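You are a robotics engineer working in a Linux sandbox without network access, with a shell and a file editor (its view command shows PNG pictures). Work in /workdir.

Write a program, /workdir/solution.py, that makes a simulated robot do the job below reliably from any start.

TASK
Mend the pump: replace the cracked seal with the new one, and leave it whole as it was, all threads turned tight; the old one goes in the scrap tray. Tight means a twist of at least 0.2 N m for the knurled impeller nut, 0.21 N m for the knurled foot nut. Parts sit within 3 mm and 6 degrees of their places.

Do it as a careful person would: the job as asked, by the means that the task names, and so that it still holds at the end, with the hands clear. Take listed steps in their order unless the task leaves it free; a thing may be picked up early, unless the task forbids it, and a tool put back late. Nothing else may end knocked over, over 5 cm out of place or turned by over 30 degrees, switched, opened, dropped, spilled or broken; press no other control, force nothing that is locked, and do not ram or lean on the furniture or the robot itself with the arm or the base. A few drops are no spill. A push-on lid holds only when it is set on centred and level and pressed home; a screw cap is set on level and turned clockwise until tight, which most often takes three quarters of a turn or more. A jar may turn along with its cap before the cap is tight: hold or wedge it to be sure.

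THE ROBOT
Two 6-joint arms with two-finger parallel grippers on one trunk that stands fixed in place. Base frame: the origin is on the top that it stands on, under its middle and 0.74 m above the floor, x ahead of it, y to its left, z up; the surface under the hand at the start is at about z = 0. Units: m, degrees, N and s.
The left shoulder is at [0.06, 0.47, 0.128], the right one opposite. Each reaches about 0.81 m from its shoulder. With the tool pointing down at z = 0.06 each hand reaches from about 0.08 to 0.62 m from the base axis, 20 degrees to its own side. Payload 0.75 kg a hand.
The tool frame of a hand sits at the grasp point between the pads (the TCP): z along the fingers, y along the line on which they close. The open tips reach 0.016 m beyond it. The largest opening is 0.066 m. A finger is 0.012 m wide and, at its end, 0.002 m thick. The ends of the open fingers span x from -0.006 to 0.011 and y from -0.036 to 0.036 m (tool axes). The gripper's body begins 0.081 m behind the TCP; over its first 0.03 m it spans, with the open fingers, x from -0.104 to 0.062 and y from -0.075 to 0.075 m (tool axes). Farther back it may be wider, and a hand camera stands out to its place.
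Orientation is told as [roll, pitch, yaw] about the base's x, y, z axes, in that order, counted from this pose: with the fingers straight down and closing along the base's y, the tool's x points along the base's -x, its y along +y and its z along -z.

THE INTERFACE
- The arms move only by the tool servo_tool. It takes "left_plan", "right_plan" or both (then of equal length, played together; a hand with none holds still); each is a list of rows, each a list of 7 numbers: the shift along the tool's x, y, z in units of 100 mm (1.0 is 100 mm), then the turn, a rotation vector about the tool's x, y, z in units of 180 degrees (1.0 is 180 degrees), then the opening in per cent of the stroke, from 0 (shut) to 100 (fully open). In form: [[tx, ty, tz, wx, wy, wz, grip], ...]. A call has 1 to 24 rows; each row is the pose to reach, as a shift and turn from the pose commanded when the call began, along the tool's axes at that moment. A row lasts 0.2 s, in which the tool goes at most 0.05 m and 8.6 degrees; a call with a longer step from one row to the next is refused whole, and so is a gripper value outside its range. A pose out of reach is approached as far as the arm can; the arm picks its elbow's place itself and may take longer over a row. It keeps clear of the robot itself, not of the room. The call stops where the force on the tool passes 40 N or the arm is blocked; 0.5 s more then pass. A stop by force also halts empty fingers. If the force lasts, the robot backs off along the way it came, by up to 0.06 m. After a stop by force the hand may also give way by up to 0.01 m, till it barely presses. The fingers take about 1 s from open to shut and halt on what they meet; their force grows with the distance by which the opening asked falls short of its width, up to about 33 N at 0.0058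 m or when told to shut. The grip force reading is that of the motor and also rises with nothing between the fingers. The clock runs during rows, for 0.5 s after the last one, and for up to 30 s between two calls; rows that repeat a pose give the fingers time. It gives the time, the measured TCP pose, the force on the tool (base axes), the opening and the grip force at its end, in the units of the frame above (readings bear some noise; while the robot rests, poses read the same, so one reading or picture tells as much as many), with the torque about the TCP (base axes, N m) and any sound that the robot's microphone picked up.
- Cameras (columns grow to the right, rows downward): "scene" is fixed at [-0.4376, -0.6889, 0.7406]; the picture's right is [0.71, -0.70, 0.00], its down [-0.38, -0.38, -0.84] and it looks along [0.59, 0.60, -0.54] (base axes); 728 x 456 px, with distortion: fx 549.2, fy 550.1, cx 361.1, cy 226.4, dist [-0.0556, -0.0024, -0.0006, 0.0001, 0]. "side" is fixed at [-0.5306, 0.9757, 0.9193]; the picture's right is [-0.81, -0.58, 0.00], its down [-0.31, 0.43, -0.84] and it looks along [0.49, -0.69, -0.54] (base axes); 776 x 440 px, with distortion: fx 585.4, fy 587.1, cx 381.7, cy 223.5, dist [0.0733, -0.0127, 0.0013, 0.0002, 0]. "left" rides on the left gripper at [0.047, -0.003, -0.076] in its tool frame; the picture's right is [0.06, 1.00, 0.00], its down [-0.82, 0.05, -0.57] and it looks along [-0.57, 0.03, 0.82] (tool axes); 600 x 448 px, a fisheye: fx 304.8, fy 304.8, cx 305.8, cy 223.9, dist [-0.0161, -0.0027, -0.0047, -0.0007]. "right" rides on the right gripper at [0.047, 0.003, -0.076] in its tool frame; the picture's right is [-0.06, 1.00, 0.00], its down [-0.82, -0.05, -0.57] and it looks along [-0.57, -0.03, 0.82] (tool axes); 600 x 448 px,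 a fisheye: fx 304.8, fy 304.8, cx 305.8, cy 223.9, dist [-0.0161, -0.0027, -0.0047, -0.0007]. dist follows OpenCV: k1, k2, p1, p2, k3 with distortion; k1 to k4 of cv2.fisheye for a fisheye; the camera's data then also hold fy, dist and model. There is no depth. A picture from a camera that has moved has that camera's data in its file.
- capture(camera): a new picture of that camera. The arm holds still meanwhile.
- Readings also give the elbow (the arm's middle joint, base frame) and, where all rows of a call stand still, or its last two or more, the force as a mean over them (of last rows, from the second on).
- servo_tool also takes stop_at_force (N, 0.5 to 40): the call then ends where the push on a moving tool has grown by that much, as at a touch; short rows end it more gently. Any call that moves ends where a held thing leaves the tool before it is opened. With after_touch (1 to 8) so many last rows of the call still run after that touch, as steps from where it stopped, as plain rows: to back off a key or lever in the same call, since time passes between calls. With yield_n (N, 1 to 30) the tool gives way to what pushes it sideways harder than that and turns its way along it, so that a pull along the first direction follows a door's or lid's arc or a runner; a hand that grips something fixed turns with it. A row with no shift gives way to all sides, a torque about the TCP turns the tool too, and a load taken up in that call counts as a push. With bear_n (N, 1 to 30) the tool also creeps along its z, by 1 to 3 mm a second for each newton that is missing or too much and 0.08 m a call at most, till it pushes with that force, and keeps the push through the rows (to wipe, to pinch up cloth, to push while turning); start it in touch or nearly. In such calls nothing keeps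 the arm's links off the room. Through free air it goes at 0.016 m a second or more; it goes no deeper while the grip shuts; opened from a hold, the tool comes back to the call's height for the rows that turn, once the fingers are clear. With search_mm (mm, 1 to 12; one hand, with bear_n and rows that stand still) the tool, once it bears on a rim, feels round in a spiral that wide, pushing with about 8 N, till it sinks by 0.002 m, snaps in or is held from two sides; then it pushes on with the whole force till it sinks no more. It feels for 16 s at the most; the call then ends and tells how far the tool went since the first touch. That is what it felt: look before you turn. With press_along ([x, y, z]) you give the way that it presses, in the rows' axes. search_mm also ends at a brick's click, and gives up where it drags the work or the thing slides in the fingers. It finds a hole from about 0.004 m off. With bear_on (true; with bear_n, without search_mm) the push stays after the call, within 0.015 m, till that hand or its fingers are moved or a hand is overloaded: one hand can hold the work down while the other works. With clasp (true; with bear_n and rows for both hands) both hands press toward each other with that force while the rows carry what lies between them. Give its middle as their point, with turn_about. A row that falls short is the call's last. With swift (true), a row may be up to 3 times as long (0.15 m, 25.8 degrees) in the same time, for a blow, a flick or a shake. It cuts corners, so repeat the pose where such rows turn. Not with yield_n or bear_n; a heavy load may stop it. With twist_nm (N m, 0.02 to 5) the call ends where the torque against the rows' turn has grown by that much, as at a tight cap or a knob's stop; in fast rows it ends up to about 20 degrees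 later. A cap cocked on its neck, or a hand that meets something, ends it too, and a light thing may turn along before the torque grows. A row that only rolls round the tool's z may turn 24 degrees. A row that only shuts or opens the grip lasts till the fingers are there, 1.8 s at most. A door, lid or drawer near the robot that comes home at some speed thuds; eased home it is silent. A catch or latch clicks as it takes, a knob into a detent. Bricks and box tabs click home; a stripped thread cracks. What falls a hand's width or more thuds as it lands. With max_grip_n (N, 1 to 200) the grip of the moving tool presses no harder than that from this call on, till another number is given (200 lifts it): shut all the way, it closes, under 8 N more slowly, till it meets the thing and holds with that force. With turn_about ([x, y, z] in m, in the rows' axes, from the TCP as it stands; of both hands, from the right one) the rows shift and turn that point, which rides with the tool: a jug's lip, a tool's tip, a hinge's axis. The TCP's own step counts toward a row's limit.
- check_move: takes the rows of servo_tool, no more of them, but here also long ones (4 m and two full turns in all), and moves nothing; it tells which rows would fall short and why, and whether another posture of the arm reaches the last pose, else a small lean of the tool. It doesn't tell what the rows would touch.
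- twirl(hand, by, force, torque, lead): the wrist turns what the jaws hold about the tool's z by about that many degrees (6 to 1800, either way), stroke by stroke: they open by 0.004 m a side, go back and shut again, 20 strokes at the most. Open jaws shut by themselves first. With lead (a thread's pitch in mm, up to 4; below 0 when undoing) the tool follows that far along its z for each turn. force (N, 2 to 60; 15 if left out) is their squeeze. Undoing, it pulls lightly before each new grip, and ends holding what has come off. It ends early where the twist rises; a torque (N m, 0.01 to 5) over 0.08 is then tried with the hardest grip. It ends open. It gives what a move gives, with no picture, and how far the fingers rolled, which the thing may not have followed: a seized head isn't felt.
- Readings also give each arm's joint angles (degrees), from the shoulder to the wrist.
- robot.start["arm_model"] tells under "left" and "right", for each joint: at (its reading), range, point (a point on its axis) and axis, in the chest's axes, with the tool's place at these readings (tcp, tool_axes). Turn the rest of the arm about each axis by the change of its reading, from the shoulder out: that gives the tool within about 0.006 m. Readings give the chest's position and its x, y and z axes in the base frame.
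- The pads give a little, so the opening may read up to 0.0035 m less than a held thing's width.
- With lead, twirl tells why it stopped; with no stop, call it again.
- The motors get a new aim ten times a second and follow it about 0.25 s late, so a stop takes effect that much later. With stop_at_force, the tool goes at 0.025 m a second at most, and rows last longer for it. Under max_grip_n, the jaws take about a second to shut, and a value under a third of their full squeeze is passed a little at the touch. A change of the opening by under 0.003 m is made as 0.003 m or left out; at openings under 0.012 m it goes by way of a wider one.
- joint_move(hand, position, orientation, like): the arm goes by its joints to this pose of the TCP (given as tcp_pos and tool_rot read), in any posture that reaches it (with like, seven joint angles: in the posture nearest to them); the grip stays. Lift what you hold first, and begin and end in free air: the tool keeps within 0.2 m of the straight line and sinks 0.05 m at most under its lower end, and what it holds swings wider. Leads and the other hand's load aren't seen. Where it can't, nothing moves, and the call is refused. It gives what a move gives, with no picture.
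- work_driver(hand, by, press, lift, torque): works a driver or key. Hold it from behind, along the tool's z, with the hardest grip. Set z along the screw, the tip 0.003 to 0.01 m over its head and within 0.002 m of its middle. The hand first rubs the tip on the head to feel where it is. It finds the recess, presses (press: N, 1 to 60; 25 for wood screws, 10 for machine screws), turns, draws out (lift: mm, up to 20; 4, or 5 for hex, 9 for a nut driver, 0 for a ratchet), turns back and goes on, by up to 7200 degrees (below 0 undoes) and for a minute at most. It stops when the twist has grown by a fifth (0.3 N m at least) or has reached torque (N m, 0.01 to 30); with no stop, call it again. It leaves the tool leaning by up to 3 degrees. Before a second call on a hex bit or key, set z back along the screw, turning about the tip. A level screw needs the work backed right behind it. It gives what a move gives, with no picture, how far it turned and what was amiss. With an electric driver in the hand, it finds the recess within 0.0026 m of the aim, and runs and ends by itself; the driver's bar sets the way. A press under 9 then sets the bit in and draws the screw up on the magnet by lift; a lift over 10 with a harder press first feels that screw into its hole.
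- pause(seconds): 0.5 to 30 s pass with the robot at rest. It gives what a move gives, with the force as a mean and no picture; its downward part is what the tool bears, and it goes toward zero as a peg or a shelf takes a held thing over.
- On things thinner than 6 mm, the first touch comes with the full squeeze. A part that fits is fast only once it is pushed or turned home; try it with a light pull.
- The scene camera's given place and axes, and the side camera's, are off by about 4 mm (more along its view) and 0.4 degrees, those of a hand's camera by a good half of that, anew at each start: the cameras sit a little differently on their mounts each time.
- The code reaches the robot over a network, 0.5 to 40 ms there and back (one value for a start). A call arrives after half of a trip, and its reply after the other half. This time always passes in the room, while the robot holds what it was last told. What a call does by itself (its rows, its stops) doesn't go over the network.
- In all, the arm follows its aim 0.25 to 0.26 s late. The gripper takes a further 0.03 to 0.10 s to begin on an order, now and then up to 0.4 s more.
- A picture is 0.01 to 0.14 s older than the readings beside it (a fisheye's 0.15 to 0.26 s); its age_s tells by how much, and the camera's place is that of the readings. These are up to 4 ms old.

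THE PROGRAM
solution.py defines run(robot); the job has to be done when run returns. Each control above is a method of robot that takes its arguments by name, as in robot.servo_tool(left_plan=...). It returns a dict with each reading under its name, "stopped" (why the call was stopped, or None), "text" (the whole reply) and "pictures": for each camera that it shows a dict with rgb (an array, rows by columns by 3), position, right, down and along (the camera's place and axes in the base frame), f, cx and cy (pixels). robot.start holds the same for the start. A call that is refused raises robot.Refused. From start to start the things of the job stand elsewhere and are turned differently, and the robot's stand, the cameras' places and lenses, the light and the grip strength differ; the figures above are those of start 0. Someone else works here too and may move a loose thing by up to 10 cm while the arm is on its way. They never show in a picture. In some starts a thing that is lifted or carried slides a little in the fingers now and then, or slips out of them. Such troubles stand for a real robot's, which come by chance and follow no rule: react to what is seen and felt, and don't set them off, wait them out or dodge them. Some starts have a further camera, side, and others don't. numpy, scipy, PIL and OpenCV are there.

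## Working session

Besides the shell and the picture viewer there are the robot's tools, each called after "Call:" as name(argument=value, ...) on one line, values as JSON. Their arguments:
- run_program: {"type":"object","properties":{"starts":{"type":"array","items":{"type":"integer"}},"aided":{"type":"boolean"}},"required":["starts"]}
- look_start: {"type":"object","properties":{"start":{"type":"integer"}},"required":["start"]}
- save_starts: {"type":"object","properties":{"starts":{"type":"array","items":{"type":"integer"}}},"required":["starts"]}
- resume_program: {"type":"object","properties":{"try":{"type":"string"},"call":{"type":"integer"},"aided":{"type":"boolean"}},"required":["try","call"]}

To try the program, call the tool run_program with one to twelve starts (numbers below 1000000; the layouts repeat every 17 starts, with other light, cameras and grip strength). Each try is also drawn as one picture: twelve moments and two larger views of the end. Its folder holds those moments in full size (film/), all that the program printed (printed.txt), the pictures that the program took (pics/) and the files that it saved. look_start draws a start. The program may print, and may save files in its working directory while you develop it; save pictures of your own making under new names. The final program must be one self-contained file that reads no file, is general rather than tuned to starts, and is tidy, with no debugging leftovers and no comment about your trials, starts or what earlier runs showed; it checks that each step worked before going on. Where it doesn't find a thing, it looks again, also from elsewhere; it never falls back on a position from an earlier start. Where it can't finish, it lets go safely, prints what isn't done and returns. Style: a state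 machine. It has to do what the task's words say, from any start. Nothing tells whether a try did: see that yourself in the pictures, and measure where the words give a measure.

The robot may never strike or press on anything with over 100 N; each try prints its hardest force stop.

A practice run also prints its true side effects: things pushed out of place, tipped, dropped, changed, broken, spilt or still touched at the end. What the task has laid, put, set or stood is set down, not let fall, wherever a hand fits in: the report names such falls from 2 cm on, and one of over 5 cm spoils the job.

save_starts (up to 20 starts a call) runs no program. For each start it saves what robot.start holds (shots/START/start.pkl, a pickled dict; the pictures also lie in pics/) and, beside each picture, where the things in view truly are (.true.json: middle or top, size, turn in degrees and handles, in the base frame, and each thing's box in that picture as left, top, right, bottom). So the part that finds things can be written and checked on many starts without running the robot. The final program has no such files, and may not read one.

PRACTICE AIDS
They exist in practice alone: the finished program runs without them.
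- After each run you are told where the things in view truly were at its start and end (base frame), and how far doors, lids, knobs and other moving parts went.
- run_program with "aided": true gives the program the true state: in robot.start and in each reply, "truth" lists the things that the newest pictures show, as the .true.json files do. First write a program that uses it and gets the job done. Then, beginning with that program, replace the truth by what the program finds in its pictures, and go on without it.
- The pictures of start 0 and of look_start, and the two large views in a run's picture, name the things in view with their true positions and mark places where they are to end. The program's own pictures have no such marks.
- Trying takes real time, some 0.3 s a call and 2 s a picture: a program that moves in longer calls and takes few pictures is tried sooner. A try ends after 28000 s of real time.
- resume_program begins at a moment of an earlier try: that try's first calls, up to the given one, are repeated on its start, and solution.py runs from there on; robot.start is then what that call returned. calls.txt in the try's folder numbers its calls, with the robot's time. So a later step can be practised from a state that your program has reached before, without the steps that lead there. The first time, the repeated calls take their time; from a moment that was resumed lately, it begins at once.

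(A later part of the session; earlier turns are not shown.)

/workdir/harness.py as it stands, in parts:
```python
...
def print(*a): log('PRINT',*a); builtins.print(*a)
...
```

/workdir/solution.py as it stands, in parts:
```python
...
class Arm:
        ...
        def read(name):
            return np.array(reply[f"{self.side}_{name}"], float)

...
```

Call:
run_program(starts=[175,176,177,178,179,180,181,182,183,184,185,186])

```text
start 175: the program ran to its end; ended at 1280 s after 938 calls; force stops 0; side effects: none; picture: runs/063_start175/film.png
truly, at the start (base frame, m): new seal middle [0.124, 0.033, 0.007], turned 28.0 degrees; suction plate middle [0.145, 0.15, 0.134], turned -90.0 degrees; strainer basket middle [0.145, 0.15, 0.15], turned -90.0 degrees; stud spacer middle [0.145, 0.216, 0.137], turned -90.0 degrees; stud spacer middle [0.145, 0.084, 0.137], turned -90.0 degrees; knurled foot nut middle [0.145, 0.216, 0.161], turned -90.0 degrees; knurled foot nut middle [0.145, 0.084, 0.161], turned -90.0 degrees; scrap tray top [0.22, -0.11, 0.008], turned -90.0 degrees; drainage pump leaflet middle [0.547, 0.376, 0.133], turned -97.0 degrees
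truly, at the end (base frame, m): new seal middle [0.145, 0.15, 0.103], turned 27.0 degrees; suction plate middle [0.146, 0.15, 0.134], turned -90.0 degrees; strainer basket middle [0.145, 0.15, 0.15], turned -90.0 degrees; stud spacer middle [0.145, 0.215, 0.137], turned -93.0 degrees; stud spacer middle [0.145, 0.084, 0.137], turned -89.0 degrees; knurled foot nut middle [0.145, 0.216, 0.161], turned -47.0 degrees; knurled foot nut middle [0.145, 0.084, 0.161], turned -35.0 degrees; cracked seal middle [0.224, -0.075, 0.015], turned 59.0 degrees; scrap tray top [0.22, -0.11, 0.008], turned -90.0 degrees; drainage pump leaflet middle [0.547, 0.376, 0.133], turned -97.0 degrees
lift_off: stopped in row 2 (left hand): the held thing left the tool; the commanded pose is now the measured one
impeller nut: tightened to 0.50 N m
foot nut: tightened to 0.61 N m
foot nut: tightened to 0.48 N m
The pump is mended.

start 176: the program ran to its end; ended at 1414 s after 1051 calls; force stops 0; side effects: none; picture: runs/063_start176/film.png
truly, at the start (base frame, m): new seal middle [0.011, -0.202, 0.007], turned -144.0 degrees; suction plate middle [0.145, 0.1, 0.134], turned -90.0 degrees; strainer basket middle [0.145, 0.1, 0.15], turned -90.0 degrees; stud spacer middle [0.145, 0.166, 0.137], turned -90.0 degrees; stud spacer middle [0.145, 0.034, 0.137], turned -90.0 degrees; knurled foot nut middle [0.145, 0.166, 0.161], turned -90.0 degrees; knurled foot nut middle [0.145, 0.034, 0.161], turned -90.0 degrees; scrap tray top [0.179, -0.095, 0.008], turned 76.0 degrees; scrap tray middle [0.179, -0.095, 0.022], turned 76.0 degrees; drainage pump leaflet middle [0.601, 0.321, 0.133], turned -75.0 degrees
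truly, at the end (base frame, m): new seal middle [0.145, 0.099, 0.103], turned -143.0 degrees; suction plate middle [0.145, 0.1, 0.134], turned -90.0 degrees; strainer basket middle [0.144, 0.1, 0.15], turned -90.0 degrees; stud spacer middle [0.146, 0.166, 0.137], turned -93.0 degrees; knurled foot nut middle [0.145, 0.166, 0.161], turned -44.0 degrees; knurled foot nut middle [0.145, 0.034, 0.161], turned -38.0 degrees; cracked seal middle [0.18, -0.091, 0.015], turned -32.0 degrees; scrap tray top [0.179, -0.095, 0.008], turned 76.0 degrees; drainage pump leaflet middle [0.601, 0.321, 0.133], turned -75.0 degrees
fetch: the new seal is not where it was
impeller nut: tightened to 0.52 N m
foot nut: tightened to 0.53 N m
foot nut: tightened to 0.48 N m
The pump is mended.

start 177: the program ran to its end; ended at 1296 s after 981 calls; force stops 0; side effects: none; picture: runs/063_start177/film.png
truly, at the start (base frame, m): new seal middle [0.245, -0.016, 0.007], turned 109.0 degrees; suction plate middle [0.145, 0.1, 0.134], turned -90.0 degrees; strainer basket middle [0.145, 0.1, 0.15], turned -90.0 degrees; stud spacer middle [0.145, 0.166, 0.137], turned -90.0 degrees; stud spacer middle [0.145, 0.034, 0.137], turned -90.0 degrees; knurled foot nut middle [0.145, 0.166, 0.161], turned -90.0 degrees; knurled foot nut middle [0.145, 0.034, 0.161], turned -90.0 degrees; scrap tray top [0.22, -0.16, 0.008], turned -90.0 degrees; drainage pump leaflet middle [0.431, 0.428, 0.133], turned -87.0 degrees; scrap tray middle [0.22, -0.16, 0.022], turned -90.0 degrees
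truly, at the end (base frame, m): new seal middle [0.145, 0.1, 0.103], turned 103.0 degrees; suction plate middle [0.144, 0.099, 0.134], turned -90.0 degrees; strainer basket middle [0.144, 0.1, 0.15], turned -90.0 degrees; stud spacer middle [0.144, 0.165, 0.137], turned -91.0 degrees; stud spacer middle [0.144, 0.033, 0.137], turned -91.0 degrees; knurled foot nut middle [0.145, 0.166, 0.161], turned -40.0 degrees; knurled foot nut middle [0.145, 0.034, 0.161], turned -34.0 degrees; cracked seal middle [0.225, -0.158, 0.015], turned 42.0 degrees; scrap tray top [0.22, -0.16, 0.008], turned -90.0 degrees; drainage pump leaflet middle [0.431, 0.428, 0.133], turned -87.0 degrees
impeller nut: tightened to 0.49 N m
foot nut: tightened to 0.50 N m
foot nut: tightened to 0.50 N m
The pump is mended.

start 178: the program ran to its end; ended at 1319 s after 1008 calls; force stops 0; side effects: none; picture: runs/063_start178/film.png
truly, at the start (base frame, m): new seal middle [0.072, -0.084, 0.007], turned -12.0 degrees; suction plate middle [0.095, 0.1, 0.134], turned -90.0 degrees; strainer basket middle [0.095, 0.1, 0.15], turned -90.0 degrees; stud spacer middle [0.095, 0.166, 0.137], turned -90.0 degrees; stud spacer middle [0.095, 0.034, 0.137], turned -90.0 degrees; knurled foot nut middle [0.095, 0.166, 0.161], turned -90.0 degrees; knurled foot nut middle [0.095, 0.034, 0.161], turned -90.0 degrees; scrap tray top [0.17, -0.16, 0.008], turned -90.0 degrees; drainage pump leaflet middle [0.362, 0.467, 0.133], turned -109.0 degrees
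truly, at the end (base frame, m): new seal middle [0.095, 0.1, 0.103], turned -13.0 degrees; suction plate middle [0.095, 0.099, 0.134], turned -90.0 degrees; strainer basket middle [0.095, 0.099, 0.15], turned -90.0 degrees; stud spacer middle [0.095, 0.167, 0.137], turned -91.0 degrees; stud spacer middle [0.095, 0.035, 0.137], turned -90.0 degrees; knurled foot nut middle [0.095, 0.166, 0.161], turned -44.0 degrees; knurled foot nut middle [0.095, 0.034, 0.161], turned -42.0 degrees; cracked seal middle [0.172, -0.159, 0.015], turned 50.0 degrees; scrap tray top [0.17, -0.16, 0.008], turned -90.0 degrees; drainage pump leaflet middle [0.362, 0.467, 0.133], turned -109.0 degrees
impeller nut: tightened to 0.44 N m
foot nut: tightened to 0.53 N m
foot nut: tightened to 0.50 N m
The pump is mended.

start 179: the program ran to its end; ended at 1411 s after 1070 calls; force stops 0; side effects: none; picture: runs/063_start179/film.png
truly, at the start (base frame, m): new seal middle [0.091, 0.1, 0.007], turned 52.0 degrees; suction plate middle [0.145, 0.0, 0.134], turned -90.0 degrees; strainer basket middle [0.145, 0.0, 0.15], turned -90.0 degrees; stud spacer middle [0.145, 0.066, 0.137], turned -90.0 degrees; stud spacer middle [0.145, -0.066, 0.137], turned -90.0 degrees; knurled foot nut middle [0.145, 0.066, 0.161], turned -90.0 degrees; knurled foot nut middle [0.145, -0.066, 0.161], turned -90.0 degrees; scrap tray top [0.22, -0.26, 0.008], turned -90.0 degrees; scrap tray middle [0.22, -0.26, 0.022], turned -90.0 degrees; drainage pump leaflet middle [0.479, 0.178, 0.133], turned -97.0 degrees
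truly, at the end (base frame, m): new seal middle [0.145, 0.0, 0.103], turned 49.0 degrees; suction plate middle [0.144, 0.0, 0.134], turned -90.0 degrees; strainer basket middle [0.144, 0.0, 0.15], turned -90.0 degrees; stud spacer middle [0.144, 0.066, 0.137], turned -93.0 degrees; knurled foot nut middle [0.145, 0.066, 0.161], turned -50.0 degrees; knurled foot nut middle [0.145, -0.066, 0.161], turned 177.0 degrees; cracked seal middle [0.223, -0.26, 0.015], turned -114.0 degrees; scrap tray top [0.22, -0.26, 0.008], turned -90.0 degrees; scrap tray middle [0.22, -0.26, 0.022], turned -90.0 degrees; drainage pump leaflet middle [0.479, 0.178, 0.133], turned -97.0 degrees
impeller nut: tightened to 0.54 N m
fetch: the spacer is not where it was
foot nut: tightened to 0.50 N m
foot nut: tightened to 0.53 N m
The pump is mended.

start 180: the program ran to its end; ended at 1356 s after 1029 calls; force stops 0; side effects: none; picture: runs/063_start180/film.png
truly, at the start (base frame, m): new seal middle [0.119, -0.04, 0.007], turned -97.0 degrees; suction plate middle [0.145, 0.1, 0.134], turned -90.0 degrees; strainer basket middle [0.145, 0.1, 0.15], turned -90.0 degrees; stud spacer middle [0.145, 0.166, 0.137], turned -90.0 degrees; stud spacer middle [0.145, 0.034, 0.137], turned -90.0 degrees; knurled foot nut middle [0.145, 0.166, 0.161], turned -90.0 degrees; knurled foot nut middle [0.145, 0.034, 0.161], turned -90.0 degrees; scrap tray top [0.22, -0.16, 0.008], turned -90.0 degrees; drainage pump leaflet middle [0.535, 0.293, 0.133], turned -111.0 degrees; scrap tray middle [0.22, -0.16, 0.022], turned -90.0 degrees
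truly, at the end (base frame, m): new seal middle [0.146, 0.1, 0.103], turned -92.0 degrees; suction plate middle [0.146, 0.1, 0.134], turned -90.0 degrees; strainer basket middle [0.144, 0.1, 0.15], turned -90.0 degrees; stud spacer middle [0.145, 0.167, 0.137], turned -94.0 degrees; stud spacer middle [0.144, 0.033, 0.137], turned -91.0 degrees; knurled foot nut middle [0.145, 0.166, 0.161], turned -60.0 degrees; knurled foot nut middle [0.145, 0.034, 0.161], turned -46.0 degrees; cracked seal middle [0.223, -0.164, 0.015], turned 38.0 degrees; scrap tray top [0.22, -0.16, 0.008], turned -90.0 degrees; drainage pump leaflet middle [0.535, 0.293, 0.133], turned -111.0 degrees
fit: the impeller nut has slid in the fingers
impeller nut: tightened to 0.45 N m
foot nut: tightened to 0.52 N m
foot nut: tightened to 0.49 N m
The pump is mended.

start 181: the program ran to its end; ended at 1413 s after 1056 calls; force stops 0; side effects: none; picture: runs/063_start181/film.png
truly, at the start (base frame, m): new seal middle [0.082, -0.124, 0.007], turned -40.0 degrees; suction plate middle [0.145, 0.05, 0.134], turned -90.0 degrees; strainer basket middle [0.145, 0.05, 0.15], turned -90.0 degrees; stud spacer middle [0.145, 0.116, 0.137], turned -90.0 degrees; stud spacer middle [0.145, -0.016, 0.137], turned -90.0 degrees; knurled foot nut middle [0.145, 0.116, 0.161], turned -90.0 degrees; knurled foot nut middle [0.145, -0.016, 0.161], turned -90.0 degrees; scrap tray top [0.22, -0.21, 0.008], turned -90.0 degrees; scrap tray middle [0.22, -0.21, 0.022], turned -90.0 degrees; drainage pump leaflet middle [0.575, 0.233, 0.133], turned -106.0 degrees
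truly, at the end (base frame, m): new seal middle [0.145, 0.049, 0.103], turned -41.0 degrees; suction plate middle [0.145, 0.05, 0.134], turned -90.0 degrees; strainer basket middle [0.144, 0.05, 0.15], turned -90.0 degrees; stud spacer middle [0.145, 0.115, 0.137], turned -91.0 degrees; stud spacer middle [0.146, -0.016, 0.137], turned -89.0 degrees; knurled foot nut middle [0.145, 0.116, 0.161], turned -50.0 degrees; knurled foot nut middle [0.145, -0.016, 0.161], turned -57.0 degrees; cracked seal middle [0.223, -0.207, 0.015], turned -22.0 degrees; scrap tray top [0.22, -0.21, 0.008], turned -90.0 degrees; scrap tray middle [0.22, -0.21, 0.022], turned -90.0 degrees; drainage pump leaflet middle [0.575, 0.233, 0.133], turned -106.0 degrees
fetch: the cracked seal is not where it was
impeller nut: tightened to 0.49 N m
foot nut: tightened to 0.50 N m
foot nut: tightened to 0.52 N m
The pump is mended.

start 182: the program ran to its end; ended at 1354 s after 1023 calls; force stops 0; side effects: none; picture: runs/063_start182/film.png
truly, at the start (base frame, m): new seal middle [-0.005, -0.208, 0.007], turned -2.0 degrees; suction plate middle [0.145, 0.0, 0.134], turned -90.0 degrees; strainer basket middle [0.145, 0.0, 0.15], turned -90.0 degrees; stud spacer middle [0.145, 0.066, 0.137], turned -90.0 degrees; stud spacer middle [0.145, -0.066, 0.137], turned -90.0 degrees; knurled foot nut middle [0.145, 0.066, 0.161], turned -90.0 degrees; knurled foot nut middle [0.145, -0.066, 0.161], turned -90.0 degrees; scrap tray top [0.22, -0.26, 0.008], turned -90.0 degrees; scrap tray middle [0.22, -0.26, 0.022], turned -90.0 degrees
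truly, at the end (base frame, m): new seal middle [0.145, 0.001, 0.103], turned -5.0 degrees; suction plate middle [0.145, -0.001, 0.134], turned -90.0 degrees; strainer basket middle [0.144, 0.0, 0.15], turned -90.0 degrees; stud spacer middle [0.145, 0.067, 0.137], turned -92.0 degrees; knurled foot nut middle [0.145, 0.066, 0.161], turned -45.0 degrees; knurled foot nut middle [0.145, -0.066, 0.161], turned -171.0 degrees; cracked seal middle [0.222, -0.258, 0.015], turned -116.0 degrees; scrap tray top [0.22, -0.26, 0.008], turned -90.0 degrees; scrap tray middle [0.22, -0.26, 0.022], turned -90.0 degrees
impeller nut: tightened to 0.51 N m
fetch: the suction plate is not where it was
foot nut: tightened to 0.58 N m
foot nut: tightened to 0.49 N m
The pump is mended.

start 183: the program ran to its end; ended at 1342 s after 1030 calls; force stops 0; side effects: none; picture: runs/063_start183/film.png
truly, at the start (base frame, m): new seal middle [0.156, -0.009, 0.007], turned -29.0 degrees; suction plate middle [0.145, 0.1, 0.134], turned -90.0 degrees; strainer basket middle [0.145, 0.1, 0.15], turned -90.0 degrees; stud spacer middle [0.145, 0.166, 0.137], turned -90.0 degrees; stud spacer middle [0.145, 0.034, 0.137], turned -90.0 degrees; knurled foot nut middle [0.145, 0.166, 0.161], turned -90.0 degrees; knurled foot nut middle [0.145, 0.034, 0.161], turned -90.0 degrees; scrap tray top [0.22, -0.16, 0.008], turned -90.0 degrees; drainage pump leaflet middle [0.512, 0.357, 0.133], turned -92.0 degrees; scrap tray middle [0.22, -0.16, 0.022], turned -90.0 degrees
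truly, at the end (base frame, m): suction plate middle [0.145, 0.099, 0.134], turned -90.0 degrees; strainer basket middle [0.145, 0.1, 0.15], turned -90.0 degrees; stud spacer middle [0.145, 0.166, 0.137], turned -92.0 degrees; stud spacer middle [0.145, 0.035, 0.137], turned -90.0 degrees; knurled foot nut middle [0.145, 0.166, 0.161], turned -49.0 degrees; knurled foot nut middle [0.145, 0.034, 0.161], turned -43.0 degrees; cracked seal middle [0.221, -0.162, 0.015], turned 19.0 degrees; scrap tray top [0.22, -0.16, 0.008], turned -90.0 degrees; drainage pump leaflet middle [0.512, 0.357, 0.133], turned -92.0 degrees
fit: the impeller misses its pin
impeller nut: tightened to 0.48 N m
foot nut: tightened to 0.51 N m
foot nut: tightened to 0.54 N m
The pump is mended.

start 184: the program ran to its end; ended at 1311 s after 1002 calls; force stops 0; side effects: none; picture: runs/063_start184/film.png
truly, at the start (base frame, m): new seal middle [0.048, 0.132, 0.007], turned -8.0 degrees; suction plate middle [0.145, 0.1, 0.134], turned -90.0 degrees; strainer basket middle [0.145, 0.1, 0.15], turned -90.0 degrees; stud spacer middle [0.145, 0.166, 0.137], turned -90.0 degrees; stud spacer middle [0.145, 0.034, 0.137], turned -90.0 degrees; knurled foot nut middle [0.145, 0.166, 0.161], turned -90.0 degrees; knurled foot nut middle [0.145, 0.034, 0.161], turned -90.0 degrees; scrap tray top [0.22, -0.16, 0.008], turned -90.0 degrees; drainage pump leaflet middle [0.408, 0.295, 0.133], turned -96.0 degrees; scrap tray middle [0.22, -0.16, 0.022], turned -90.0 degrees
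truly, at the end (base frame, m): new seal middle [0.145, 0.099, 0.103], turned -8.0 degrees; suction plate middle [0.144, 0.099, 0.134], turned -90.0 degrees; strainer basket middle [0.145, 0.1, 0.15], turned -90.0 degrees; stud spacer middle [0.144, 0.166, 0.137], turned -91.0 degrees; stud spacer middle [0.145, 0.034, 0.137], turned -93.0 degrees; knurled foot nut middle [0.145, 0.166, 0.161], turned -40.0 degrees; knurled foot nut middle [0.145, 0.034, 0.161], turned -36.0 degrees; cracked seal middle [0.223, -0.159, 0.015], turned 41.0 degrees; scrap tray top [0.22, -0.16, 0.008], turned -90.0 degrees; drainage pump leaflet middle [0.408, 0.295, 0.133], turned -96.0 degrees
impeller nut: tightened to 0.47 N m
foot nut: tightened to 0.48 N m
foot nut: tightened to 0.50 N m
The pump is mended.

start 185: the program ran to its end; ended at 1596 s after 1184 calls; force stops 0; side effects: none; picture: runs/063_start185/film.png
truly, at the start (base frame, m): new seal middle [0.006, -0.195, 0.007], turned 39.0 degrees; suction plate middle [0.145, 0.1, 0.134], turned -90.0 degrees; strainer basket middle [0.145, 0.1, 0.15], turned -90.0 degrees; stud spacer middle [0.145, 0.166, 0.137], turned -90.0 degrees; stud spacer middle [0.145, 0.034, 0.137], turned -90.0 degrees; knurled foot nut middle [0.145, 0.166, 0.161], turned -90.0 degrees; knurled foot nut middle [0.145, 0.034, 0.161], turned -90.0 degrees; scrap tray top [0.175, -0.111, 0.008], turned 70.0 degrees; drainage pump leaflet middle [0.381, 0.384, 0.133], turned -69.0 degrees; scrap tray middle [0.175, -0.111, 0.022], turned 70.0 degrees
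truly, at the end (base frame, m): new seal middle [0.145, 0.099, 0.103], turned 151.0 degrees; suction plate middle [0.144, 0.1, 0.134], turned -90.0 degrees; strainer basket middle [0.145, 0.1, 0.15], turned -90.0 degrees; stud spacer middle [0.145, 0.166, 0.137], turned -92.0 degrees; knurled foot nut middle [0.145, 0.166, 0.161], turned -46.0 degrees; knurled foot nut middle [0.145, 0.034, 0.161], turned -42.0 degrees; cracked seal middle [0.179, -0.11, 0.015], turned -58.0 degrees; scrap tray top [0.175, -0.111, 0.008], turned 70.0 degrees; drainage pump leaflet middle [0.381, 0.384, 0.133], turned -69.0 degrees
fetch: the new seal is not where it was
impeller nut: tightened to 0.46 N m
foot nut: tightened to 0.54 N m
foot nut: tightened to 0.51 N m
The pump is mended.

start 186: the program ran to its end; ended at 1410 s after 1042 calls; force stops 0; side effects: none; picture: runs/063_start186/film.png
truly, at the start (base frame, m): new seal middle [0.119, -0.145, 0.007], turned 159.0 degrees; suction plate middle [0.145, 0.05, 0.134], turned -90.0 degrees; strainer basket middle [0.145, 0.05, 0.15], turned -90.0 degrees; stud spacer middle [0.145, 0.116, 0.137], turned -90.0 degrees; stud spacer middle [0.145, -0.016, 0.137], turned -90.0 degrees; knurled foot nut middle [0.145, 0.116, 0.161], turned -90.0 degrees; knurled foot nut middle [0.145, -0.016, 0.161], turned -90.0 degrees; scrap tray top [0.22, -0.21, 0.008], turned -90.0 degrees; scrap tray middle [0.22, -0.21, 0.022], turned -90.0 degrees; drainage pump leaflet middle [0.443, 0.346, 0.133], turned -100.0 degrees
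truly, at the end (base frame, m): new seal middle [0.145, 0.049, 0.103], turned 160.0 degrees; suction plate middle [0.144, 0.05, 0.134], turned -90.0 degrees; strainer basket middle [0.145, 0.05, 0.15], turned -90.0 degrees; stud spacer middle [0.145, 0.116, 0.137], turned -93.0 degrees; knurled foot nut middle [0.145, 0.116, 0.161], turned -36.0 degrees; knurled foot nut middle [0.145, -0.016, 0.161], turned -41.0 degrees; cracked seal middle [0.225, -0.207, 0.015], turned 32.0 degrees; scrap tray top [0.22, -0.21, 0.008], turned -90.0 degrees; drainage pump leaflet middle [0.443, 0.346, 0.133], turned -100.0 degrees; scrap tray middle [0.22, -0.21, 0.022], turned -90.0 degrees
park: the new seal is not where it was
impeller nut: tightened to 0.47 N m
foot nut: tightened to 0.52 N m
foot nut: tightened to 0.48 N m
The pump is mended.
```

```bash
cd /workdir && wc -l solution.py && python3 -c "import ast;ast.parse(open('solution.py').read());print('ok')" && grep -nE "open\(|truth|pickle|imwrite|DEBUG|\.save\(" solution.py | head; ls -la solution.py; ls runs | tail -14; ls runs/063_start183 runs/063_start183/film; cat runs/063_start183/printed.txt
```

```text
2059 solution.py
ok
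-rw-r--r-- 1 agent agent 105108 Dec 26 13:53 solution.py
061_start165
062_start169
063_start175
063_start176
063_start177
063_start178
063_start179
063_start180
063_start181
063_start182
063_start183
063_start184
063_start185
063_start186
runs/063_start183:
calls.txt
film
film.png
pics
printed.txt
solution.py

runs/063_start183/film:
00_0s.png
01_43s.png
02_84s.png
03_145s.png
04_208s.png
05_325s.png
06_448s.png
07_650s.png
08_761s.png
09_935s.png
10_1093s.png
11_1342s.png
fit: the impeller misses its pin
impeller nut: tightened to 0.48 N m
foot nut: tightened to 0.51 N m
foot nut: tightened to 0.54 N m
The pump is mended.
```

View /workdir/runs/063_start183/film.png

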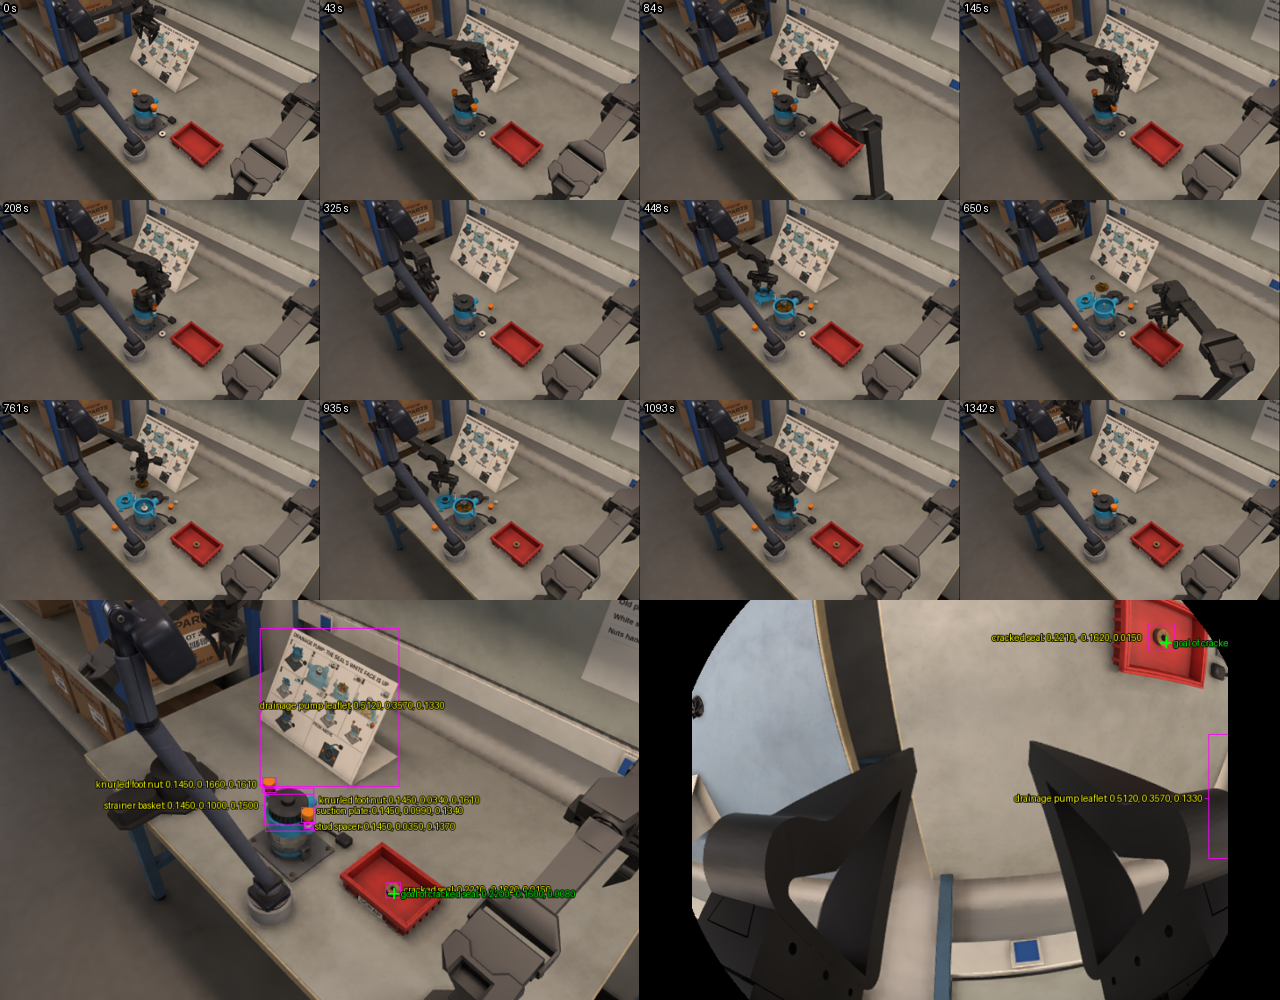

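```bash
cd /workdir && cmp solution.py runs/063_start183/solution.py && echo same; for d in runs/063_start*; do echo "== $d"; cat $d/printed.txt; echo; done
```

```text
same
== runs/063_start175
lift_off: stopped in row 2 (left hand): the held thing left the tool; the commanded pose is now the measured one
impeller nut: tightened to 0.50 N m
foot nut: tightened to 0.61 N m
foot nut: tightened to 0.48 N m
The pump is mended.

== runs/063_start176
fetch: the new seal is not where it was
impeller nut: tightened to 0.52 N m
foot nut: tightened to 0.53 N m
foot nut: tightened to 0.48 N m
The pump is mended.

== runs/063_start177
impeller nut: tightened to 0.49 N m
foot nut: tightened to 0.50 N m
foot nut: tightened to 0.50 N m
The pump is mended.

== runs/063_start178
impeller nut: tightened to 0.44 N m
foot nut: tightened to 0.53 N m
foot nut: tightened to 0.50 N m
The pump is mended.

== runs/063_start179
impeller nut: tightened to 0.54 N m
fetch: the spacer is not where it was
foot nut: tightened to 0.50 N m
foot nut: tightened to 0.53 N m
The pump is mended.

== runs/063_start180
fit: the impeller nut has slid in the fingers
impeller nut: tightened to 0.45 N m
foot nut: tightened to 0.52 N m
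foot nut: tightened to 0.49 N m
The pump is mended.

== runs/063_start181
fetch: the cracked seal is not where it was
impeller nut: tightened to 0.49 N m
foot nut: tightened to 0.50 N m
foot nut: tightened to 0.52 N m
The pump is mended.

== runs/063_start182
impeller nut: tightened to 0.51 N m
fetch: the suction plate is not where it was
foot nut: tightened to 0.58 N m
foot nut: tightened to 0.49 N m
The pump is mended.

== runs/063_start183
fit: the impeller misses its pin
impeller nut: tightened to 0.48 N m
foot nut: tightened to 0.51 N m
foot nut: tightened to 0.54 N m
The pump is mended.

== runs/063_start184
impeller nut: tightened to 0.47 N m
foot nut: tightened to 0.48 N m
foot nut: tightened to 0.50 N m
The pump is mended.

== runs/063_start185
fetch: the new seal is not where it was
impeller nut: tightened to 0.46 N m
foot nut: tightened to 0.54 N m
foot nut: tightened to 0.51 N m
The pump is mended.

== runs/063_start186
park: the new seal is not where it was
impeller nut: tightened to 0.47 N m
foot nut: tightened to 0.52 N m
foot nut: tightened to 0.48 N m
The pump is mended.
```

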